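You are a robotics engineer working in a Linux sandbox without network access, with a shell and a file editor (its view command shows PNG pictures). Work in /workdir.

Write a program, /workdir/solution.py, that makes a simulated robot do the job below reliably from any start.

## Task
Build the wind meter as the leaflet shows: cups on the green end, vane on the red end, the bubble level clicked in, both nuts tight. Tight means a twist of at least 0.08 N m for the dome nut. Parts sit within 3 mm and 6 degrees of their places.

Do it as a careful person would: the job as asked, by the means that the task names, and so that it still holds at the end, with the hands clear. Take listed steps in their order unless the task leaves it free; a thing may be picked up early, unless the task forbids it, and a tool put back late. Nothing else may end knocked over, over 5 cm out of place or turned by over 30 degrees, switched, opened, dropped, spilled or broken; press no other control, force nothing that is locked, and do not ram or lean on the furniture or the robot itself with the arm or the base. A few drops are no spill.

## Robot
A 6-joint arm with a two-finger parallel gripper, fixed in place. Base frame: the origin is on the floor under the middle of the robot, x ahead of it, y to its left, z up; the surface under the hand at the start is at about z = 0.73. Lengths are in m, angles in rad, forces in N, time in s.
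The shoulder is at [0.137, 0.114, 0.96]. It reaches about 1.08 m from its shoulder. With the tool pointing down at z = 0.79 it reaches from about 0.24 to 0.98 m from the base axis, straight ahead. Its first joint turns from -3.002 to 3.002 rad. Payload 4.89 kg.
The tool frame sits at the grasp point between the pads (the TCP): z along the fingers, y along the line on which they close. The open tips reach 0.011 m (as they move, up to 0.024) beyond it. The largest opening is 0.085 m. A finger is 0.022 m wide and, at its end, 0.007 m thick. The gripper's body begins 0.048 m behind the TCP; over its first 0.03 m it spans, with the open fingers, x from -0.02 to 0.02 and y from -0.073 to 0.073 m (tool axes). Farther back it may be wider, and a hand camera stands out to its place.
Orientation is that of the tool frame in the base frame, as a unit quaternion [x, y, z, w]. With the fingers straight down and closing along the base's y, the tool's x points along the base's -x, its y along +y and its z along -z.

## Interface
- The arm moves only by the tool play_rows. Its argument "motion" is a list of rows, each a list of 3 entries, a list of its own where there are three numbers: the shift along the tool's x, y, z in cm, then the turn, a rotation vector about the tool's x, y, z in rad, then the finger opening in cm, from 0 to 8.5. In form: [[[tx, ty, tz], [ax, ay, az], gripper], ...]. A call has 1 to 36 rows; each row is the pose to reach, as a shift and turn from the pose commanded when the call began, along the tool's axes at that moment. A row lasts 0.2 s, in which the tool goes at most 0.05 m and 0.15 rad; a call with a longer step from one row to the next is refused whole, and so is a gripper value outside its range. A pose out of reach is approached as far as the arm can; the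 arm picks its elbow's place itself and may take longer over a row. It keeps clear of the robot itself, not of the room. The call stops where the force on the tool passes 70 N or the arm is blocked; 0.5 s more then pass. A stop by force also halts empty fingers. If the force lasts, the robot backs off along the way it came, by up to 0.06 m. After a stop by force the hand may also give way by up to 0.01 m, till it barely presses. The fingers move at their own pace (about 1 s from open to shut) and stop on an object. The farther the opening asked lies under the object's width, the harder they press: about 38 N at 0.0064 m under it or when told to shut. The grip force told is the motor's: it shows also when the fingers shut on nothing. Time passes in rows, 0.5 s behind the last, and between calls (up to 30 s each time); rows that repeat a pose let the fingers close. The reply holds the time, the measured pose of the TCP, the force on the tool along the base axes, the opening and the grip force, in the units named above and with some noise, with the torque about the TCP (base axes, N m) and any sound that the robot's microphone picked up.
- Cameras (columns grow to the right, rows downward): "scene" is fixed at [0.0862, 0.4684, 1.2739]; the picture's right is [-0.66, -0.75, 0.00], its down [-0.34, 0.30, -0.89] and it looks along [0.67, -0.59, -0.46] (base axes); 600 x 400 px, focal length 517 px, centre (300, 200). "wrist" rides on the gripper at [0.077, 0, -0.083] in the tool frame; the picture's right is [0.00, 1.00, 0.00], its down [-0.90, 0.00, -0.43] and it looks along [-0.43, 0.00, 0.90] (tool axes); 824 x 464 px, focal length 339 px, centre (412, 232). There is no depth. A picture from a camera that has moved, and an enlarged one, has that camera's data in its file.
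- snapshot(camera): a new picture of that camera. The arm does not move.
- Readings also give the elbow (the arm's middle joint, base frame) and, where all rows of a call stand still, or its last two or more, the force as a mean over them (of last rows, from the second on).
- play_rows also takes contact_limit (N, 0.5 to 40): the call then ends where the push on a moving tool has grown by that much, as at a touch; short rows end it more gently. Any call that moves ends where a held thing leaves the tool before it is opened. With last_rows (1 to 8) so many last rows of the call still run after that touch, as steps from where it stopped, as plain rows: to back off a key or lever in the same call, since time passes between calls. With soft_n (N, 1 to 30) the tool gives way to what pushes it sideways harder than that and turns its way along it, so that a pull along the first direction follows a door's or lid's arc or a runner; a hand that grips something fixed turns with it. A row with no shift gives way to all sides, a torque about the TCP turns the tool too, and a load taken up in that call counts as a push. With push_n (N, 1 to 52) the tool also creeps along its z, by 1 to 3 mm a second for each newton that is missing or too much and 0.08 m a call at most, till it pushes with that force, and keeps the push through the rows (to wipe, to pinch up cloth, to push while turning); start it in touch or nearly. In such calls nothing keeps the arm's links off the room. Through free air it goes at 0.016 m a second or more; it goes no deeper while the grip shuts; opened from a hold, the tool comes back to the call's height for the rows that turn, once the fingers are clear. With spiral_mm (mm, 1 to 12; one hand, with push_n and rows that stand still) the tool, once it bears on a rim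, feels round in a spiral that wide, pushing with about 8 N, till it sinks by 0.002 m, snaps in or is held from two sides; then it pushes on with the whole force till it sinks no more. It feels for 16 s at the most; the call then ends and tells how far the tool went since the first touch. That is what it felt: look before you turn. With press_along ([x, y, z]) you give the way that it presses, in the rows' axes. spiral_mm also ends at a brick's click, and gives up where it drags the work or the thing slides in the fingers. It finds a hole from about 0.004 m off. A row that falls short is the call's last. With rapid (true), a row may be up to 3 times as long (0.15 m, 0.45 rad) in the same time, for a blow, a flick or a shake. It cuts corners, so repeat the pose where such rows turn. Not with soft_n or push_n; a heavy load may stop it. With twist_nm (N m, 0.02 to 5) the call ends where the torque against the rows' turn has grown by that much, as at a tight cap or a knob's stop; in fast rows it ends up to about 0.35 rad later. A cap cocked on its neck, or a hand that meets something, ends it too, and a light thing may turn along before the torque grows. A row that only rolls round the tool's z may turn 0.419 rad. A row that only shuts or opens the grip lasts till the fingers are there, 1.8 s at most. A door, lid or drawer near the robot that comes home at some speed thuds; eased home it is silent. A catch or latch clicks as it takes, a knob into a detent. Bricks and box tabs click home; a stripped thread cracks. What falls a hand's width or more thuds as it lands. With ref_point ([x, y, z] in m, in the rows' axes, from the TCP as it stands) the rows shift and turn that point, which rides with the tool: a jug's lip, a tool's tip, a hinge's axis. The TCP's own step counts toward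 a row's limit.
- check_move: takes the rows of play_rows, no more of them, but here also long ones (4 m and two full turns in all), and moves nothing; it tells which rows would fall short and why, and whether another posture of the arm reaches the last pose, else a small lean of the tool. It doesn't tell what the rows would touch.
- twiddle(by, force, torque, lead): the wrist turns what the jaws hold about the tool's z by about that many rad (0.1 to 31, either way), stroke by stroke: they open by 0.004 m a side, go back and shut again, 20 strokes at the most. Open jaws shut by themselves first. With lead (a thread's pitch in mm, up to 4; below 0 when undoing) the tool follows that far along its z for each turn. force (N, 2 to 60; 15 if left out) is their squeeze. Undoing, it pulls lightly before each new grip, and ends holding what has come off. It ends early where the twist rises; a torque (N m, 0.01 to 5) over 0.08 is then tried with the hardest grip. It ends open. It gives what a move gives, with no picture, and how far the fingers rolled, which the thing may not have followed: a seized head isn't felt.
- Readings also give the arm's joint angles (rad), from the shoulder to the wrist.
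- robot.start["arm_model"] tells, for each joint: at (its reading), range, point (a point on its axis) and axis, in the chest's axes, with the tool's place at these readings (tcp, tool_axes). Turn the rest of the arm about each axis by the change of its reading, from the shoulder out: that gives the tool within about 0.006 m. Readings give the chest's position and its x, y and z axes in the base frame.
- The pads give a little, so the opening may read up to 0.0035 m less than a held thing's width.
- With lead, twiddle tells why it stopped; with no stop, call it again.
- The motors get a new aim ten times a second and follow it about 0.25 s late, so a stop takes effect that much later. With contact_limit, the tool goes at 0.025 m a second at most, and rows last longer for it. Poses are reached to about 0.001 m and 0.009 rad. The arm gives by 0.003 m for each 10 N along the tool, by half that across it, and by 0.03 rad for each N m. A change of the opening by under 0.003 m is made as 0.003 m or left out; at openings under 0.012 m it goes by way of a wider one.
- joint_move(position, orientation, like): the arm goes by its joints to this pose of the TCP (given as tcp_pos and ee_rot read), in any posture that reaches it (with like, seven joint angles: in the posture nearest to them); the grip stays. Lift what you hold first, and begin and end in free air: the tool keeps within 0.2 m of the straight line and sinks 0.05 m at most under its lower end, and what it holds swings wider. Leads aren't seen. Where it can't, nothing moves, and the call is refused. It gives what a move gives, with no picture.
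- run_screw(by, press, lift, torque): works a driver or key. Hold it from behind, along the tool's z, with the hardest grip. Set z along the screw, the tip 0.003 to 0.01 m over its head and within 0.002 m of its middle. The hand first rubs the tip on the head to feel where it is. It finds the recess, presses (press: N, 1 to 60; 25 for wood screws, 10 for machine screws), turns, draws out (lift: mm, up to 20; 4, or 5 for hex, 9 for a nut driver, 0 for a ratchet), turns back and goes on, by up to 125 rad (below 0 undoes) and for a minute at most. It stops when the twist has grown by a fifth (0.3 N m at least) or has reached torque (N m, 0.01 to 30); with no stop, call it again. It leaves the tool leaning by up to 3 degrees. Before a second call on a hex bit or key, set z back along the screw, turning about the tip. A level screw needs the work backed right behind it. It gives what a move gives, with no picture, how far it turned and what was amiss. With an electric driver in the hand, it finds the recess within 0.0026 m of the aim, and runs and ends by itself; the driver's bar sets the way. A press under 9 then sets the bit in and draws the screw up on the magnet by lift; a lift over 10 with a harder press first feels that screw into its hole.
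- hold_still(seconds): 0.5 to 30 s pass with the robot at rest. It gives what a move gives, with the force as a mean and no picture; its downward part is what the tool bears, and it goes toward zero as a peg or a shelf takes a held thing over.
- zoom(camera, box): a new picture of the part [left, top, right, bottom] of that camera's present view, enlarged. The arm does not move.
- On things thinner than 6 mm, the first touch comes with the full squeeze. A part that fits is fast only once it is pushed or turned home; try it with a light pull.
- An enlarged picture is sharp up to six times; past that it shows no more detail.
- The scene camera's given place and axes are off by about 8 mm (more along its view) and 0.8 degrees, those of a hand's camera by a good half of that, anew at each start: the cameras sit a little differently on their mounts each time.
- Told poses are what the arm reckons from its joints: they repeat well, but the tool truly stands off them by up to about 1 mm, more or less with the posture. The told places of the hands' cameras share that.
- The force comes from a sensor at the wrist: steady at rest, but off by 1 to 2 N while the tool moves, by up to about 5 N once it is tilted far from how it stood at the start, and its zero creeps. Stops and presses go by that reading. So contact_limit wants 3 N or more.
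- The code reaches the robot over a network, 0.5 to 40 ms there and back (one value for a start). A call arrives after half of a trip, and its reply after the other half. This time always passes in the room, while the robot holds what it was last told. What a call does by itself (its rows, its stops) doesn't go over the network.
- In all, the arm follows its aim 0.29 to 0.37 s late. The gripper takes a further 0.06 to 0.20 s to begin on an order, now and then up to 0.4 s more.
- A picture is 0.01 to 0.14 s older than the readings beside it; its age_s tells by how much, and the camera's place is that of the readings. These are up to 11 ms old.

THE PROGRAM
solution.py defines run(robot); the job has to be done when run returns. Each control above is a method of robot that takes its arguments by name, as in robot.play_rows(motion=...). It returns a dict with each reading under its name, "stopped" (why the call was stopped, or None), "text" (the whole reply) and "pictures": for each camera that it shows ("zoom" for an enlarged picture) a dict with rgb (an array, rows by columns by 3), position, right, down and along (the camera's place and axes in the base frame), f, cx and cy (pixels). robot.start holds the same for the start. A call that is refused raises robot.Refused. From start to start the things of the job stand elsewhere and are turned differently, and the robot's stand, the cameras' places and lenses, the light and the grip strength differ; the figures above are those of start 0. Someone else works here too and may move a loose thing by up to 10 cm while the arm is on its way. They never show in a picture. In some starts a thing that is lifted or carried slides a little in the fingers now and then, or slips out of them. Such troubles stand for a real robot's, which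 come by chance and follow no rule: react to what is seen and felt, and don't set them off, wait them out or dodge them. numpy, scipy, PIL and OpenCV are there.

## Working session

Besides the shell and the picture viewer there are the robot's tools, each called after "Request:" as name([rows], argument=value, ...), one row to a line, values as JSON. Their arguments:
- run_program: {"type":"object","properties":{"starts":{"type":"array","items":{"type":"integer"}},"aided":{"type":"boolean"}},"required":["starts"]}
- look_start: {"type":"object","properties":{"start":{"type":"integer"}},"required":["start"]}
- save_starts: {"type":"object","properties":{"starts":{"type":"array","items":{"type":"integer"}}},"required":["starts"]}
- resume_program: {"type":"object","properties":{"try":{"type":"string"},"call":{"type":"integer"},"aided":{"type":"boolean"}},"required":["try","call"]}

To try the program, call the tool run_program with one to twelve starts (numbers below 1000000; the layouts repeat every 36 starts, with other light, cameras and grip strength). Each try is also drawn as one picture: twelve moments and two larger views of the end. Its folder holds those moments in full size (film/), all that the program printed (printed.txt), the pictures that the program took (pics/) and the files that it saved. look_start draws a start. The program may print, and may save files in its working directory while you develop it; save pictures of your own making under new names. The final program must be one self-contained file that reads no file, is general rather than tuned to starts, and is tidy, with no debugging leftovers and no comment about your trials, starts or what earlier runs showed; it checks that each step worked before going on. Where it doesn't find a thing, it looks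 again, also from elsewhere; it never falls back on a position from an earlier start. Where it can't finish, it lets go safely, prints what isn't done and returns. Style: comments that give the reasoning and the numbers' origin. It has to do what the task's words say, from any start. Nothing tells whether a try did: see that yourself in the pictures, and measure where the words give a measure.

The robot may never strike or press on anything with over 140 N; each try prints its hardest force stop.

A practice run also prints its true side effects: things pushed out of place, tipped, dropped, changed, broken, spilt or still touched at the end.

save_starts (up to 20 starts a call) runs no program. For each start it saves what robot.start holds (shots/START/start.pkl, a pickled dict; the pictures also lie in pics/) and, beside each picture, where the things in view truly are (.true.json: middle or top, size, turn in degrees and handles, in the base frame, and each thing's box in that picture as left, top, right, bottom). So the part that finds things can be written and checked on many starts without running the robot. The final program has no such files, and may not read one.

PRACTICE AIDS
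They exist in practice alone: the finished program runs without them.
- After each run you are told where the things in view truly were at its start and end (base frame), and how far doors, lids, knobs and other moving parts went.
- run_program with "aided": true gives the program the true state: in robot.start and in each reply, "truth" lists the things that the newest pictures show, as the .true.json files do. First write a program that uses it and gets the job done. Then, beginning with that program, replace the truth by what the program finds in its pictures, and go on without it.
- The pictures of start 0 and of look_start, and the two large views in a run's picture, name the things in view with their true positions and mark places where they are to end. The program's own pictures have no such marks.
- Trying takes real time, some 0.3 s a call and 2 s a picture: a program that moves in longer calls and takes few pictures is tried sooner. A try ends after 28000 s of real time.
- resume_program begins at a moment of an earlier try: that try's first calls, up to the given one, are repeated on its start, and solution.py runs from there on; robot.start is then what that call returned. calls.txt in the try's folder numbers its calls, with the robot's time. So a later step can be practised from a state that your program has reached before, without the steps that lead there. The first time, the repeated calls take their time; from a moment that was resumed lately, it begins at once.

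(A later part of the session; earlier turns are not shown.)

```bash
cd /workdir/dev && ls && wc -l p[1-9]*.py && cat mk.sh && cat e8.py && cat e7.py
```

```text
bak22
bak23
base.py
d_dev.py
e1.py
e2.py
e3.py
e4.py
e5.py
e6.py
e7.py
e8.py
ed.py
lg.sh
mk.sh
mont.py
old_p7.txt
old_p8.txt
p1_geo.py
p2_kit.py
p3_see.py
p4_arm.py
p5_find.py
p6_bench.py
p7_hand.py
p8_job.py
p9_run.py
st.py
t1.py
t10.py
t11.py
t12.py
t13.py
t14.py
t15.py
t16.py
t17.py
t18.py
t19.py
t2.py
t20.py
t21.py
t22.py
t3.py
t4.py
t5.py
t6.py
t7.py
t8.py
t9.py
tl.py
vis0.py
   234 p1_geo.py
   121 p2_kit.py
   199 p3_see.py
   219 p4_arm.py
   319 p5_find.py
   278 p6_bench.py
   427 p7_hand.py
   671 p8_job.py
    16 p9_run.py
  2484 total
#!/bin/bash
cd /workdir/dev; cat p[0-9]*.py d_dev.py "$@" > ../solution.py; python -m pyflakes ../solution.py 2>/dev/null | head; python -m py_compile ../solution.py

def drop(job,shape,height,tilt):
    part=job.loose_parts(shape)[0]; job.inspect(part); spot=job.free_spots(part)[0]
    seats=[(shift(spot+height*MM*Z)@turn(yaw*Z)@turn(tilt*DEG*Y)@shift(-shape.middle),0) for yaw in YAWS[::2]]
    choice=job.choose_grip(part,stem_grips(shape) if shape in PEGGED else round_grips(shape),seats,10*MM)
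    if not choice: print('no drop',shape.name); return
    job.take(part,choice[0]); job.go(job.hand_for(seats[choice[1]][0])); print('DROP',shape.name,show(seats[choice[1]][0]))
    job.astray.append(shape); job.held=None; job.arm.loaded=False; job.arm.grip(job.arm.width+25*MM); job.rise(40*MM); job.survey_again()
def run(robot):
    spy=Spy(robot); job=Job(spy); job.k=0
    steps=job.steps()
    try:
        while job.k<len(steps):
            print('##',job.k,steps[job.k][0],'call',spy.n,'t',spy.clock,'wall',round(time.monotonic()-T0)); job.arm.told=''; save_state(job)
            job.attempt(*steps[job.k][1:]); job.k+=1
            if job.k==2:
                for a in (DROPS[min(DROPS,key=lambda k:length(job.cross_arm.middle[:2]-k))]):
                    try: drop(job,*a)
                    except Trouble as e: print('drop failed',e)
        print('## done call',spy.n,'t',spy.clock); job.arm.told=''; save_state(job)
        job.look_at([job.cross_arm]+job.fitted,job.cross_arm.points,job.over(job.green),50*DEG,distance=.3)
    except Trouble as e: print('GAVE UP',e); _print('GAVE UP',job.k,e)
    except Cap: _print('CAP'); return
    except Exception: print(traceback.format_exc()); _print('CRASH'); return
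    try: job.withdraw()
    except Exception: print(traceback.format_exc())
DROPS={(.49,.525):[(NUT,45,60)],(.835,-.056):[(TAIL,110,0),(POINTER,100,0)],(.768,-.075):[]}
MAXTROUBLE=12; MAXWALL=4800

def run(robot):
    spy=Spy(robot)
    if RESUME: job=resume_state(spy,RESUME)
    else: job=Job(spy); job.k=0
    steps=job.steps()
    try:
        while job.k<min(len(steps),LAST):
            print('##',job.k,steps[job.k][0],'call',spy.n,'t',spy.clock,'wall',round(time.monotonic()-T0)); job.arm.told=''; save_state(job)
            job.attempt(*steps[job.k][1:]); job.k+=1
        print('## done call',spy.n,'t',spy.clock); job.arm.told=''; save_state(job)
        job.look_at([job.cross_arm]+job.fitted,job.cross_arm.points,job.over(job.green),50*DEG,distance=.3)
    except Trouble as e: print('GAVE UP',e); _print('GAVE UP',job.k,e)
    except Cap: _print('CAP'); return
    except Exception: print(traceback.format_exc()); _print('CRASH'); return
    try: job.withdraw()
    except Exception: print(traceback.format_exc())
LAST=20; MAXTROUBLE=5
RESUME='022_start8/state_150.pkl'
```

```bash
cd /workdir/dev && cat p8_job.py p9_run.py
```

```text
# ----------------------------------------------------------------------------------------
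# The job
# ----------------------------------------------------------------------------------------

TIGHT = 0.14    # N m; the 0.08 asked for, and room for the wrist's sensor to read high
LEVEL_HEIGHT = 51.7 * MM


class End:
    """One end of the cross arm: its shaft, and the heights in mm at which its parts come to sit."""

    def __init__(self, offset, top, heights, sockets):
        self.offset, self.top = offset, top * MM
        self.heights = {shape: height * MM for shape, height in heights.items()}
        self.sockets = sockets      # what goes into the hub, by the socket's angle
        self.filled = {}
        self.tip = None             # where the shaft's tip is
        self.measured = False       # whether its height has been seen too
        self.parts = []

    def part(self, *shapes):
        return next((part for part in self.parts if part.shape in shapes), None)

    @property
    def rotor(self):
        """The hub and what stands in its sockets."""
        return [part for part in self.parts if part.shape in HUBS + PEGGED]

    def seat(self, shape):
        return shift(self.tip + (self.heights[shape] - self.top) * Z)


def socket_at(angle):
    """A part's place in a hub's frame."""
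    return turn(angle * Z) @ shift([SOCKET_RADIUS, 0, HUB_FACE + STEM_HALF])


def about(point, angle):
    return shift(point) @ turn(angle * Z) @ shift(-point)


class Job(Hands):
    def __init__(self, robot):
        super().__init__(robot)
        self.green = End(GREEN, 135.6, {SPEED_SENSOR: 51.5, TALL_HOUSING: 51.8, BEARING: 98.4, CUP_HUB: 104.5, NUT: 126.6},
                         {angle * DEG: CUP for angle in (0, 120, 240)})
        self.red = End(RED, 113.6, {DIRECTION_SENSOR: 51.5, SHORT_HOUSING: 51.8, BEARING: 76.4, VANE_HUB: 82.5, NUT: 104.6},
                       {np.pi: TAIL, 0.0: POINTER})
        self.ends = self.green, self.red
        self.fitted = []

    # Keeping track

    @property
    def cross_arm(self):
        return self.all(CROSS_ARM)[0]

    @property
    def north(self):
        """The way that the arrow on the cross arm points."""
        return heading(self.red.tip - self.green.tip)

    @property
    def loose(self):
        return [thing for thing in self.things if thing.shape in PARTS and thing not in self.fitted]

    @property
    def wanted(self):
        """The parts that should be lying about."""
        shapes = list(PARTS)
        for thing in self.fitted + [self.held] * bool(self.held):
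            shapes.remove(thing.shape)
        return shapes

    def loose_parts(self, shape):
        """Those of a shape: first any that the cups will overhang, then lying ones, which like a free hub."""
        found = [thing for thing in self.loose if thing.shape is shape]
        sure = [thing for thing in found if thing.score > SURE]
        if not sure and (not found or shape in self.astray):
            sure = self.hunt(shape)
        found = sure or found
        if not found:
            raise Trouble(f"the {shape.name} is not in sight")
        return sorted(found, key=lambda part: (min(length((part.place[:3, 3] - self.green.tip)[:2]), 0.16),
                                               part.place[2, 2] > 0.9, -self.space(part).tree.query(part.middle)[0]))

    def take_stock(self, views):
        plan = self.plan_of(views)
        self.things = take_stock(plan, FIXTURES, [])
        if not self.all(CROSS_ARM):
            raise Trouble("the cross arm is not in sight")
        self.things += take_stock(plan, PARTS, self.things)
        self.things += [Thing(BEARING_STAND, raised(t.place, -ORIGIN_HEIGHT[BEARING])) for t in self.all(BEARING)]
        for end in self.ends:
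            end.tip = apply(self.cross_arm.place @ end.offset, end.top * Z)
        print("   stock", len(self.things), [(t.shape.name[:9], round(t.score, 2)) for t in self.things if t.score < 0.45])    #DEV

    def find_everything(self):
        views = self.first_views = self.first_survey()
        self.take_stock(views)
        if not any(self.calibrate_on(bearing, views)
                   for bearing in sorted(self.all(BEARING), key=lambda thing: length(thing.middle - self.arm.base))):
            raise Trouble("the camera could not be squared up")
        self.take_stock(views)
        if len(self.loose) < len(PARTS):
            self.survey_again(20 * DEG)

    def survey_again(self, slant=0.0):
        """Find all things anew that are not fitted. Gives the views."""
        views = self.overview(slant)
        for found in take_stock(self.plan_of(views), FIXTURES, []):
            for known in self.all(found.shape) or [found]:
                if found.shape is CROSS_ARM:
                    # Once the housings are on, its two ends look alike.
                    place = found.place @ turn((found.place[:3, 0] @ known.place[:3, 0] < 0) * np.pi * Z)
                    if length(apply(place, CROSS_ARM.skin) - known.points).max() > 4 * MM:
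                        self.move_assembly(place @ inverse(known.place))
                else:
                    self.things = [thing for thing in self.things if thing is not known] + [found]
        kept = [thing for thing in self.things if thing not in self.loose]
        plan = self.plan_of(views, [self.cross_arm] + self.fitted)
        self.things = kept + take_stock(plan, self.wanted, [t for t in kept if t.shape is not BEARING_STAND], self.refuted)
        print("   again", len(self.loose), "of", len(self.wanted), [(t.shape.name[:9], round(t.score, 2)) for t in self.loose if t.score < 0.45])    #DEV
        return views

    def move_assembly(self, change):
        for thing in [self.cross_arm] + self.fitted:
            thing.place = change @ thing.place
        for end in self.ends:
            end.tip = apply(change, end.tip)

    def note_tip(self, end, tip):
        for part in end.parts:
            part.place = shift(tip - end.tip) @ part.place
        end.tip = tip
        middle = (self.green.tip + self.red.tip) / 2
        self.cross_arm.place = shift([*middle[:2], MAT_TOP]) @ turn(self.north * Z)

    def note_turn(self, end, angle):
        for part in end.rotor:
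            part.place = about(end.tip, angle) @ part.place

    def note_fitted(self, part, seat, end):
        part.place = seat
        self.fitted.append(part)
        end.parts.append(part)

    def note_loose(self, part, end):
        self.fitted.remove(part)
        self.astray.append(part.shape)
        end.parts.remove(part)
        end.filled = {angle: other for angle, other in end.filled.items() if other is not part}

    def find_tip(self, end, near):
        """Look at a shaft's tip, and a bearing that sits on it: twice, unless its height is known."""
        place, views = shift(end.tip), []
        shape = assembled("tip", [(SHAFT_TIP, SAME)] + [(BEARING, inverse(place) @ part.place) for part in end.parts
                                                         if part.shape is BEARING and part.middle[2] > end.tip[2] - 12 * MM])
        points = apply(place, shape.skin[shape.skin[:, 2] > -9 * MM])
        for slant in (0,) if end.measured else (30 * DEG, 0):
            views.append(self.look_at([self.cross_arm] + end.parts, points, near, slant, views, distance=0.14))
            views[-1].covers = end.rotor[:1]
            place = locate(views[-1:], shape, place, 9 * MM)[0]
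            place = locate(views[-1:], shape, place, 2 * MM)[0]
        place, met = fit(views, shape, place, slack([3, 3, 0.1 if end.measured else 2], 0.01))
        print("   tip", round(met, 2), show(place)[:3], "moved", (place[:3, 3] - end.tip) / MM); tile("tip", views, shape, place)    #DEV
        if met < 0.5:
            raise Trouble("the tip of a shaft is not where it was")
        end.measured = True
        self.note_tip(end, place[:3, 3])

    def find_rotor(self, end, near):
        """Look from two sides at a hub, which may have turned on its shaft. Gives the views."""
        hub, views = end.rotor[0], []
        top = end.part(NUT) or Thing(SHAFT_TIP, shift(end.tip))
        whole = assembled("rotor", [(part.shape, inverse(hub.place) @ part.place) for part in end.rotor + [top]])
        place, points = hub.place, hub.middle + 1.4 * (hub.points - hub.middle)
        for slant in (0, 35 * DEG):
            views.append(self.look_at([self.cross_arm] + end.parts, points, near, slant, views))
            if len(views) == 1:
                place = locate(views, whole, place, 6 * MM, 60 * DEG if hub.shape is CUP_HUB else np.pi)[0]
        place, met = locate(views, whole, place, 2 * MM, 4 * DEG)
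        if len(end.filled) < len(end.sockets):
            # Parts droop in their sockets, so the hub alone gives the last tenths.
            for view in views:
                view.covers = [Thing(part.shape, place @ inverse(hub.place) @ part.place) for part in end.rotor[1:]]
            place, met = fit(views, hub.shape, place, slack([2, 2, 0.5], [0.05, 0.05, 3]))
        print("   rotor", round(met, 2), show(place), "moved", show(inverse(hub.place) @ place)); tile("rotor", views, hub.shape if len(end.filled) < len(end.sockets) else whole, place)    #DEV
        if met < 0.3:
            raise Trouble(f"the {hub.shape.name} is not where it was")
        self.note_turn(end, heading(place[:3, 0]) - heading(hub.place[:3, 0]))
        self.note_tip(end, end.tip + (place[:3, 3] - hub.place[:3, 3]) * (1, 1, 0))
        return views

    def over(self, end):
        return shift(end.tip + 60 * MM * Z) @ pointing_down(self.arm.bearing(end.tip))

    # Moves that several steps share

    def plan_pick(self, shape, grips, seats, travel, spared=()):
        """A part that can be taken to one of the seats, its grip and the seat's number."""
        for _ in range(5):
            parts = self.loose_parts(shape)
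            for part in parts:
                self.inspect(part)
                choice = (shape in PEGGED or part.place[2, 2] > 0.99) and self.choose_grip(part, grips, seats, travel, spared)
                if choice:
                    return part, *choice
            overhanging = [end for end in self.ends for other in end.rotor[1:]
                           if length((other.points - parts[0].middle)[:, :2]).min() < 0.09]
            if overhanging and self.holders(parts[0]):
                self.turn_rotor(overhanging[0], 45 * DEG)
                raise Trouble(f"the {overhanging[0].rotor[0].shape.name} had to be turned out of the way")
            if not any(self.lay_nearer(part) for part in parts):
                self.drag_clear(parts[0])
                self.survey_again()
        raise Trouble(f"there is no room to take the {shape.name}")

    def carry(self, shape, grips, ends, seat, travel, yaws=YAWS):
        """Take a round part, unless it is in the hand already, and hold it just over its way in.

        seat is a function, as the cross arm is looked at on the way. Gives the place aimed at.
        """
        if self.held and self.held.shape is not shape:
            self.put_aside()
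        if not self.held:
            self.take(*self.plan_pick(shape, grips, [(seat() @ turn(yaw * Z), 0) for yaw in yaws], travel)[:2])
        turned = turn(yaws[self.choose_seat([seat() @ turn(yaw * Z) for yaw in yaws], travel)] * Z)
        for end in ends:
            self.find_tip(end, self.hand_for(raised(seat() @ turned, travel + 20 * MM)))
        place = seat() @ turned
        self.go(self.hand_for(raised(place, travel + 15 * MM)))
        self.check_held()
        self.arm.settle(self.hand_for(raised(place, travel + 3 * MM)))
        return place

    def slide_down(self, shape, grips, end, seat, yaws=YAWS):
        """Carry a part to a shaft that it slides on freely, and lower it to its seat. Gives that."""
        travel = max(end.tip[2] - seat()[2, 3], 0)
        place = self.carry(shape, grips, [end], seat, travel, yaws)
        # The rows are short where the bore meets the tip and, 10 mm on, the step at the thread's end.
        bore = travel - 20 * MM * (shape in (TALL_HOUSING, SHORT_HOUSING))
        stages = (bore + 3 * MM, 3 * MM), (max(bore - 16 * MM, 5 * MM), 1.5 * MM), (5 * MM, 3 * MM), (-5 * MM, 1 * MM)
        self.lower(place, stages, 2 * MM, bore - 3 * MM, self.north)
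        return place

    def push(self, height, hardest, end=None, sound=None):
        """Push down toward a height, 2.5 mm or about 5 N at a time. Gives how far short the tool stayed.

        A thing that slid is home, or caught, once it stands 16 N more. The cross arm starts to
        tip at 8 N on an end, 65 mm outside its foot; aiming inward holds it up by its shaft.
        """
        arm = self.arm
        arm.move(rest=2)
        start, zero, force, inward, sliding = arm.aim, arm.force, 0.0, np.zeros(3), np.inf
        sag, depth, step = start[2, 3] - arm.place[2, 3], 0.0, 2.5 * MM
        for _ in range(40):
            before, depth = arm.place[2, 3], depth + step
            if end:
                lever = 65 * MM / (before - MAT_TOP - 20 * MM)
                inward = unit((self.cross_arm.middle - end.tip) * (1, 1, 0)) * max(force - 4, 0) * lever
            stopped = arm.move(shift(inward / STIFFNESS - depth * Z) @ start, step=5 * MM, rest=2)
            force, short, gone = arm.force[2] - zero[2], arm.place[2, 3] - height, before - arm.place[2, 3]
            print("      push %.1f" % (short / MM), arm.force, (arm.place[:2, 3] - start[:2, 3]) / MM, arm.width, re.findall("ft_torque: (.*)", arm.told)[-1:])    #DEV
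            slides = gone > 0.7 * step and force > 8
            step, sliding = 5 * MM if slides and short > 11 * MM else 2.5 * MM, force if slides else sliding
            if stopped or force > min(hardest, sliding + 16) or short < -3 * MM or (sound and sound in arm.told):
                break
        arm.move(shift((arm.place[2, 3] + sag - start[2, 3] + 0.5 * MM) * Z) @ start, step=5 * MM, rest=2)
        for _ in range(4):
            # The foot may have slid meanwhile: follow the shaft until it no longer pulls sideways.
            pull = (arm.force - zero) * (1, 1, 0)
            print("      eased %.1f" % ((arm.place[2, 3] - height) / MM), arm.force, (arm.place[:2, 3] - start[:2, 3]) / MM, arm.width)    #DEV
            if length(pull) < 2:
                break
            arm.move(shift(pull / (1.4 * STIFFNESS)) @ arm.aim, rest=2)
        return short

    def tips_over(self, top, clear):
        """Bring the shut fingertips clear above top, whose y is the line to close on. Gives the hand on it."""
        arm = self.arm
        hands = [top @ pads_on(0, yaw, 0, 0, 0) for yaw in (0, np.pi)]
        hands = [hand for hand in hands if arm.solve(raised(hand, clear)) is not None]
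        if not hands:
            raise Trouble("there is no room to press")
        hand = min(hands, key=lambda h: abs(arm.solve(raised(h, clear))[5] - arm.joints[5]))
        self.go(raised(hand, clear), 0)
< truncated lines 290-402 >
...end.top - end.heights[shape] + 15 * MM), seat, end)

    def press_bearing_on(self, end, drift):
        """It takes up to 30 N all the way: more than the pads hold, and a fingertip would cock it.

        So it is only started on the tip, and then driven home with the other end's hub.
        """
        arm, travel = self.arm, end.top - end.heights[BEARING]
        if end.part(BEARING):
            self.find_tip(end, self.over(end))
        else:
            place = self.carry(BEARING, round_grips(BEARING, LEANS[:3]), [end], lambda: raised(end.seat(BEARING), travel - MM), MM)
            arm.feel(-7 * MM * Z)
            self.push(self.hand_for(place)[2, 3], 11, end)
            self.note_fitted(self.let_go(18 * MM), place, end)
        bearing = end.part(BEARING)
        for tries in range(5):
            height = self.bearing_height(end)
            if height < 1.5 * MM:
                bearing.place = end.seat(BEARING)
                return
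            if height < 4.5 * MM and tries % 2:
                self.put_aside()
                self.centre_housing(end)
            self.slide_down(drift, BOSS_GRIPS, end, lambda: raised(end.seat(BEARING), height + 6 * MM))
            self.drive(end, (6 + tries) * DEG)
            bearing.place = shift(apply(arm.place @ self.held.place, -6 * MM * Z))
            end.tip = np.r_[bearing.place[:2, 3], end.tip[2]]
            self.draw_off(end.tip[2] + 6 * MM - bearing.place[2, 3])
            self.find_tip(end, arm.aim)
        raise Trouble("the ball bearing is not home")

    def drive(self, end, lean):
        """Push a bearing down with the hub that rests on it.

        Until the shaft has entered the hub, only friction of about 0.3 passes the inward force
        on, and a tight bearing needs 0.4. So the hub first leans, as the bearing's play allows,
        and goes in strokes too short to tip the cross arm far.
        """
        arm, leaning, before = self.arm, 0.0, np.inf
        axis = unit(np.cross(self.cross_arm.middle - end.tip, Z))
        for _ in range(5):
            face = apply(arm.place, self.held.place[:3, 3])
            threaded = face[2] < end.tip[2] - 3 * MM
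            if not threaded and face[2] > before - 1 * MM:
                return
            for angle in lean * np.array([0] if threaded else [1, 0.7, 0.4, 0]):
                hand = shift(face) @ turn((angle - leaning) * axis) @ shift(-face) @ arm.aim
                if arm.solve(hand) is not None:
                    break
            arm.move(hand)
            print("   stroke", threaded, np.degrees(angle), (face - end.tip) / MM)    #DEV
            leaning, before = angle, face[2]
            stroke = face[2] - 6 * MM - end.seat(BEARING)[2, 3] if threaded else 2 * MM
            self.push(arm.place[2, 3] - stroke, 48, end)
            if threaded:
                return

    def draw_off(self, height):
        """Lift the held hub off its shaft.

        The push leaves it strained between the pads, so it would bind, and 3 N would lift the
        cross arm with it. Letting go for a moment sets it square.
        """
        arm, low, count = self.arm, self.arm.aim, int(height / (6 * MM)) + 1
        for aside in [np.zeros(3)] + ASIDE[:4]:
            arm.loaded = False
            arm.grip(BOSS_WIDTH + 5 * MM)
            arm.settle(shift(aside) @ low)
            free = arm.force[2]
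            arm.grip(BOSS_WIDTH - SQUEEZE)
            arm.loaded = True
            for _ in range(count):
                self.rise(height / count, rest=2)
                print("      drawn", arm.force, free, arm.width)    #DEV
                if arm.force[2] < free - 2:
                    break
            else:
                return
            arm.move(low, step=2 * MM)
        self.let_go(height + 10 * MM)
        raise Trouble("a hub binds on the shaft")

    def bearing_height(self, end):
        """How far a bearing stands over its seat. Under load the arm's own height tells that too loosely."""
        bearing, seat, travel = end.part(BEARING), end.seat(BEARING), end.top - end.heights[BEARING]
        points = np.r_[apply(seat, BEARING.skin), apply(raised(seat, travel), BEARING.skin)]
        view = self.look_at([self.cross_arm] + end.parts, points, self.arm.aim, 35 * DEG)
        places = spread(raised(seat, travel / 2), (shift, Z, travel / 2 + 1 * MM, 0.5 * MM))
        place = places[rate_places([view], BEARING, places, 0.8 * MM).argmax()]
        if place[2, 3] < seat[2, 3] + travel / 2:
            place[:2, 3] = fit([view], SHAFT_TIP, shift(end.tip), slack([1, 1, 0.05], 0.01))[0][:2, 3]
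        bearing.place, met = fit([view], BEARING, place, slack([0.2, 0.2, 2], 0.01))
        print("   bearing", round(met, 2), show(inverse(seat) @ bearing.place)); tile("bearing", [view], BEARING, bearing.place)    #DEV
        if met < 0.4:
            self.note_loose(bearing, end)
            raise Trouble("the ball bearing did not stay on its shaft")
        return bearing.place[2, 3] - seat[2, 3]

    def centre_housing(self, end):
        """A housing has more play on its shaft than the bearing has in its recess, whose rim may so be in the way."""
        arm, housing = self.arm, end.part(TALL_HOUSING, SHORT_HOUSING)
        space, (width, tips) = self.space(*end.parts), np.array(HOLDS[housing.shape]) * MM
        hands = [housing.place @ pads_on(tips, yaw, lean, width) for yaw in YAWS for lean in LEANS[:3]]
        hand = max(hands, key=lambda hand: self.merit(space, hand, width, 50 * MM, MAT_TOP) + 9 * abs(hand[2, 2]))
        self.go(raised(hand, 65 * MM), width + PLAY)
        if not arm.feel(-65 * MM * Z, step=4 * MM):
            arm.grip(width - SQUEEZE)
            if self.rub(self.north, -2 * MM):
                arm.move(hand, step=1 * MM)
            arm.grip(width + PLAY)
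        self.rise(hand[2, 3] + 65 * MM - arm.aim[2, 3])
        self.find_tip(end, arm.aim)

    def plug_in(self, shape, end, count=1):
        """Stand a cup, the tail or the pointer in a socket, unless so many are there already."""
        if sum(part.shape is shape for part in end.parts) < count:
            self.stand_in_socket(shape, end)
        else:
            self.find_rotor(end, self.over(end))
        self.check_plugged(end, *list(end.filled.items())[-1])

    def stand_in_socket(self, shape, end):
        arm, hub = self.arm, end.rotor[0]
        free = [angle for angle, kind in end.sockets.items() if kind is shape and angle not in end.filled]
        if not self.held:
            turns = np.arange(-180, 180, 15) * DEG
            options = list(itertools.product(free, turns))
            seats = [(hub.place @ socket_at(angle + turned), (3 + abs(turned)) * bool(turned)) for angle, turned in options]
            # The hub may be turned first, so its other parts count as they stand to the socket.
            others = np.concatenate([apply(inverse(socket_at(free[0])) @ socket_at(angle), kind.skin)
                                     for angle, kind in end.sockets.items() if angle != free[0]])
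            grips = [grip for grip in stem_grips(shape) if hand_gap(grip.hand, grip.width + PLAY, others) > 3 * MM]
            part, grip, number = self.plan_pick(shape, grips, seats, 2 * PEG_DEPTH, end.rotor[1:])
            if options[number][1]:
                self.turn_rotor(end, options[number][1])
                self.inspect(part)
            self.take(part, grip)
        angle = free[self.choose_seat([hub.place @ socket_at(angle) for angle in free], 2 * PEG_DEPTH)]
        self.find_rotor(end, self.hand_for(raised(hub.place @ socket_at(angle), 40 * MM)))
        seat = hub.place @ socket_at(angle)
        self.go(self.hand_for(raised(seat, 32 * MM)))
        self.check_held()
        arm.settle(self.hand_for(raised(seat, PEG_DEPTH + 5 * MM)))
        self.lower(seat, ((-4 * MM, 1 * MM),), 4.5 * MM)
        end.filled[angle] = self.let_go(30 * MM)
        self.note_fitted(end.filled[angle], seat, end)

    def check_plugged(self, end, angle, part):
        """A part's play lets it droop by some 5 degrees, which lifts its head by 1 mm, until the nut is on."""
        hub = end.rotor[0]
        for _ in range(2):
            try:
                self.inspect(part, [2, 4, 6])
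            except Trouble:
                self.note_loose(part, end)
                raise
            seen, part.place = part.place, hub.place @ socket_at(angle)
            self.note_turn(end, wrap(heading(seen[:3, 0]) - heading(part.place[:3, 0])))
            off = inverse(part.place) @ seen
            print("   sits", show(off))    #DEV
            if length(off[:2, 3]) < 3.5 * MM and off[2, 3] < 2.5 * MM and off[2, 2] > np.cos(11 * DEG):
                return
            self.press_with_tips(self.tips_over(part.place @ shift([4 * MM, 0, STEM_HALF]), 22 * MM), 10, end)
        raise Trouble(f"the {part.shape.name} does not sit in its socket")

    def align(self, end):
        """Turn a rotor as the leaflet draws it: a cup toward the middle, the pointer along the arrow."""
        hub = end.rotor[0]
        for _ in range(3):
            self.find_rotor(end, self.over(end))
            angle = wrap(self.north - heading(hub.place[:3, 0]), 2 * np.pi / (3 if hub.shape is CUP_HUB else 1))
            print("   off north %.1f" % np.degrees(angle))    #DEV
            if abs(angle) < 3 * DEG:
                return
            self.turn_rotor(end, angle)

    def screw_nut_on(self, end):
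        """The thread takes six turns, after which the twist rises."""
        arm, width, travel = self.arm, HOLDS[NUT][0] * MM, end.top - end.heights[NUT]
        if not end.part(NUT):
            seat = self.carry(NUT, round_grips(NUT, LEANS[:1]), [end], lambda: end.seat(NUT), travel)
            arm.feel(-9 * MM * Z)
            print("   nut touch", show(inverse(seat) @ arm.place @ self.held.place))    #DEV
            arm.move(raised(arm.aim, -1.5 * MM))
            self.things.append(self.held)
            self.note_fitted(self.held, raised(seat, 6 * MM), end)
            self.held, arm.loaded = None, False
        else:
            hand = shift(end.part(NUT).place[:3, 3]) @ pads_on(3 * MM, arm.bearing(end.tip), 0, width)
            self.go(raised(hand, 25 * MM), width + PLAY)
            if arm.feel(-25 * MM * Z, step=3 * MM):
                self.rise(25 * MM)
                raise Trouble("the fingers met something at a dome nut")
        nut, turned, stopped = end.part(NUT), 0.0, None
        for _ in range(6):
            rolled, stopped = arm.twiddle(min(31, 52 - turned), TIGHT)
            turned += rolled
            if stopped or turned > 48:
                break
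        arm.grip(max(arm.width, width + PLAY))
        self.rise(30 * MM)
        nut.place = end.seat(NUT)
        views = self.find_rotor(end, self.over(end))
        places = spread(raised(end.seat(NUT), 3 * MM), (shift, Z, 5 * MM, 0.3 * MM))
        nut.place, met = fit(views, NUT, places[rate_places(views, NUT, places, 0.3 * MM).argmax()], slack([1, 1, 1], 0.01))
        print("   nut", round(met, 2), round(turned, 1), stopped, show(inverse(end.seat(NUT)) @ nut.place)); tile("nut", views, NUT, nut.place)    #DEV
        if met < 0.3:
            self.note_loose(nut, end)
            raise Trouble("a dome nut did not stay on its shaft")
        if "twist" not in (stopped or "") or nut.place[2, 3] - end.seat(NUT)[2, 3] > 2 * MM:
            raise Trouble("a dome nut is not tight")

    def steps(self):
        """The leaflet's steps, in its order."""
        green, red = self.ends
        return [("find the parts", self.find_everything),
                ("bring the cross arm within reach", self.bring_near),
                ("click the bubble level in", self.click_level_in),
                ("put the speed sensor on", self.slide_on, SPEED_SENSOR, green),
                ("put the direction sensor on", self.slide_on, DIRECTION_SENSOR, red),
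                ("put the tall housing on", self.slide_on, TALL_HOUSING, green),
                ("put the short housing on", self.slide_on, SHORT_HOUSING, red),
                ("press the green end's bearing on", self.press_bearing_on, green, VANE_HUB),
                ("press the red end's bearing on", self.press_bearing_on, red, CUP_HUB),
                ("put the cup hub on", self.slide_on, CUP_HUB, green),
                ("put the vane hub on", self.slide_on, VANE_HUB, red),
                ("plug the first cup in", self.plug_in, CUP, green, 1),
                ("plug the second cup in", self.plug_in, CUP, green, 2),
                ("plug the third cup in", self.plug_in, CUP, green, 3),
                ("plug the tail in", self.plug_in, TAIL, red),
                ("plug the pointer in", self.plug_in, POINTER, red),
                ("turn the cups as drawn", self.align, green),
                ("turn the vane as drawn", self.align, red),
                ("screw the green end's nut tight", self.screw_nut_on, green),
                ("screw the red end's nut tight", self.screw_nut_on, red)]

    def attempt(self, step, *arguments):
        """Do a step. After a trouble, look over the bench again, each time from elsewhere, and retry."""
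        for slant in (None, 0.0, 20 * DEG, -12 * DEG, 10 * DEG, 0.0):
            try:
                if slant is not None:
                    self.recover(slant)
                return step(*arguments)
            except (Trouble, self.arm.robot.Refused) as trouble:
                print(f"Trouble: {trouble}")
                last = trouble
        raise Trouble(last)

    def recover(self, slant):
        """A part that is still in the hand gets one more try; after that it is taken afresh."""
        if self.held and not self.arm.holding:
            self.astray.append(self.held.shape)
            self.held, self.arm.loaded = None, False
        if self.all(CROSS_ARM):
            self.survey_again(slant)
        if not self.fit_to_use:
            self.put_aside()
        self.fit_to_use = False

    def put_aside(self):
        if self.held and self.arm.holding:
            places = self.spare_places(self.held)
            self.set_down(places[self.choose_seat([place for place, _ in places], 10 * MM, [cost for _, cost in places])][0])

    def withdraw(self):
        """Lay down what the hand still holds, and stand clear of the work."""
        self.put_aside()
        spot = self.arm.base + 0.45 * level_way(heading(self.arm.place[:3, 3] - self.arm.base)) + 0.07 * Z
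        self.go(shift(spot) @ pointing_down(self.arm.bearing(spot)))


def run(robot):
    job = Job(robot)
    steps = job.steps()
    try:
        while steps:
            job.attempt(*steps[0][1:])
            steps.pop(0)
        print("The wind meter is built.")
    except Trouble as trouble:
        print(f"Giving up, as {trouble}. Not done: {'; '.join(step[0] for step in steps)}.")
    try:
        job.withdraw()
    except (Trouble, robot.Refused) as trouble:
        print(f"The hand stays where it is, as {trouble}.")
```

```bash
cd /workdir/dev && sed -n 286,406p p8_job.py
```

```text
        if not hands:
            raise Trouble("there is no room to press")
        hand = min(hands, key=lambda h: abs(arm.solve(raised(h, clear))[5] - arm.joints[5]))
        self.go(raised(hand, clear), 0)
        return hand

    def press_with_tips(self, hand, hardest, end=None, sound=None):
        """From above, touch what stands at hand, push on it and come back up."""
        arm = self.arm
        clear = arm.aim[2, 3] - hand[2, 3]
        arm.settle(raised(hand, clear))
        arm.feel(-(clear + 2 * MM) * Z, step=2 * MM)
        print("   tips touch %.1f" % ((arm.place[2, 3] - hand[2, 3]) / MM), arm.width)    #DEV
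        short = self.push(hand[2, 3], hardest, end, sound)
        self.rise(clear - short)
        return short

    def turn_rotor(self, end, angle):
        """Turn a hub on its shaft by its rim. The pads sit 6 mm toward a socket, clear of the other two."""
        arm, hub, space = self.arm, end.rotor[0], self.space(*end.rotor)
        width = HOLDS[hub.shape][0] * MM
        options = []
        for socket, yaw, lean in itertools.product(end.sockets, (0, np.pi), LEANS[:5]):
            hand = hub.place @ turn(socket * Z) @ shift(6 * MM * X) @ pads_on(7 * MM, yaw, lean, width, 0)
            path = [about(hub.place[:3, 3], share * angle) @ hand for share in np.linspace(0, 1, 13)]
            joints = [arm.solve(raised(hand, 40 * MM)) for hand in path]
            if (all(j is not None for j in joints) and np.abs(np.diff(joints, axis=0)).max() < 1
                    and min(hand_gap(path[0], width + PLAY, part.points) for part in end.rotor) > 1.5 * MM
                    and min(space.gap(hand, width + PLAY) for hand in path) > 1.5 * MM):
                options.append((10 * abs(lean) + abs(joints[0][5] - arm.joints[5]), path))
        if not options:
            raise Trouble(f"the {hub.shape.name} cannot be turned")
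        path = min(options, key=lambda option: option[0])[1]
        self.go(raised(path[0], 40 * MM), width + PLAY)
        arm.move(raised(path[0], 28 * MM))
        if not arm.feel(-28 * MM * Z, step=3 * MM):
            arm.grip(width - SQUEEZE)
            stopped = arm.move(*path[1:], rest=2, twist_nm=0.3)
            print("   turned", np.degrees(angle), arm.width, arm.force, stopped, re.findall("ft_torque.*", arm.told)[-2:])    #DEV
            self.note_turn(end, heading(arm.place[:3, 1]) - heading(path[0][:3, 1]))
            arm.grip(width + PLAY)
        self.rise(path[0][2, 3] + 40 * MM - arm.aim[2, 3])

    # The steps

    def bring_near(self):
        """Slide the cross arm in a little if the fingers cannot point straight down over a shaft."""
        arm, cross_arm, width = self.arm, self.cross_arm, 28 * MM

        def in_reach(change, spare=5 * MM):
            change = shift(spare * level_way(arm.bearing(cross_arm.middle))) @ change
            tips = [apply(change, end.tip) for end in self.ends]
            return all(arm.solve(shift(tip + 63 * MM * Z) @ pointing_down(arm.bearing(tip))) is not None for tip in tips)

        if in_reach(SAME):
            return
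        space, middle, inward = self.space(cross_arm), cross_arm.place[:3, 3], arm.bearing(cross_arm.middle) + np.pi
        # It stays within 4 cm and 24 degrees of where it stood.
        moves = sorted(itertools.product(np.arange(0, 41, 5) * MM, np.arange(-75, 76, 25) * DEG, np.arange(-24, 25, 3) * DEG),
                       key=lambda move: length(np.divide(move, (50 * MM, 10, 30 * DEG))))
        hands = [cross_arm.place @ pads_on(38 * MM, yaw, lean, width, 0) for lean in LEANS[:3] for yaw in (0, np.pi)]
        for way, veer, turned in moves:
            changes = [shift(share * way * level_way(inward + veer)) @ about(middle, share * turned) for share in (0, 0.5, 1)]
            if in_reach(changes[-1], 8 * MM) and all(
                    space.tree.query(apply(change, cross_arm.points))[0].min() > 4 * MM for change in changes[1:]):
                hand = next((hand for hand in hands if arm.solve(raised(hand, 40 * MM)) is not None
                             and all(space.gap(change @ hand, width + PLAY) > 4 * MM for change in changes)), None)
                if hand is not None:
                    break
        else:
            raise Trouble("there is no room to bring the cross arm within reach")
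        print("   bring", way, np.degrees([veer, turned]))    #DEV
        self.go(raised(hand, 40 * MM), width + PLAY)
        arm.move(raised(hand, 22 * MM))
        if arm.feel(-22 * MM * Z, step=3 * MM) or abs(arm.grip(width - SQUEEZE) - width) > 3 * MM:
            arm.grip(width + PLAY)
            self.rise(30 * MM)
            raise Trouble("the fingers missed the cross arm")
        before = arm.place
        arm.move(raised(hand, 2 * MM), raised(changes[-1] @ hand, 2 * MM), changes[-1] @ hand, step=4 * MM, rest=2)
        print("   dragged", show(inverse(changes[-1] @ hand) @ arm.place), arm.force)    #DEV
        self.move_assembly(changes[-1] if length((arm.place - changes[-1] @ before)[:3, 3]) < 3 * MM else SAME)
        arm.grip(width + PLAY)
        self.rise(40 * MM)
        self.first_views = self.survey_again()
        if not in_reach(SAME, 2 * MM):
            raise Trouble("the cross arm did not come within reach")

    def click_level_in(self):
        arm = self.arm

        def seat():
            return shift(np.mean([end.tip + (LEVEL_HEIGHT - end.top) * Z for end in self.ends], 0))

        for _ in range(3):
            place = self.carry(LEVEL, round_grips(LEVEL), self.ends, seat, 3 * MM)
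            arm.told = ""
            self.push(self.hand_for(place)[2, 3] - 0.5 * MM, 45, sound="snap")
            level = self.let_go(25 * MM)
            if "snap" not in arm.told:
                # The fingers may slide along it before it clicks; their tips cannot.
                self.inspect(level)
                if length((level.place - place)[:2, 3]) > 1.2 * MM:
                    continue
                hand = self.tips_over(raised(self.cross_arm.place, place[2, 3] + 12 * MM - MAT_TOP), 12 * MM)
                if self.press_with_tips(raised(hand, -0.5 * MM), 55, sound="snap") > 1 * MM and "snap" not in arm.told:
                    continue
            level.place = place
            self.fitted.append(level)
            return
        raise Trouble("the bubble level does not click in")

    def slide_on(self, shape, end):
        """Sensors, housings and hubs slide freely down their shaft."""
        yaws = {VANE_HUB: [self.north], CUP_HUB: self.arm.bearing(end.tip) + np.array([90, 210, 330]) * DEG}.get(shape, YAWS)
        seat = self.slide_down(shape, round_grips(shape), end, lambda: end.seat(shape), yaws)
        self.note_fitted(self.let_go(end.top - end.heights[shape] + 15 * MM), seat, end)

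    def press_bearing_on(self, end, drift):
        """It takes up to 30 N all the way: more than the pads hold, and a fingertip would cock it.
```

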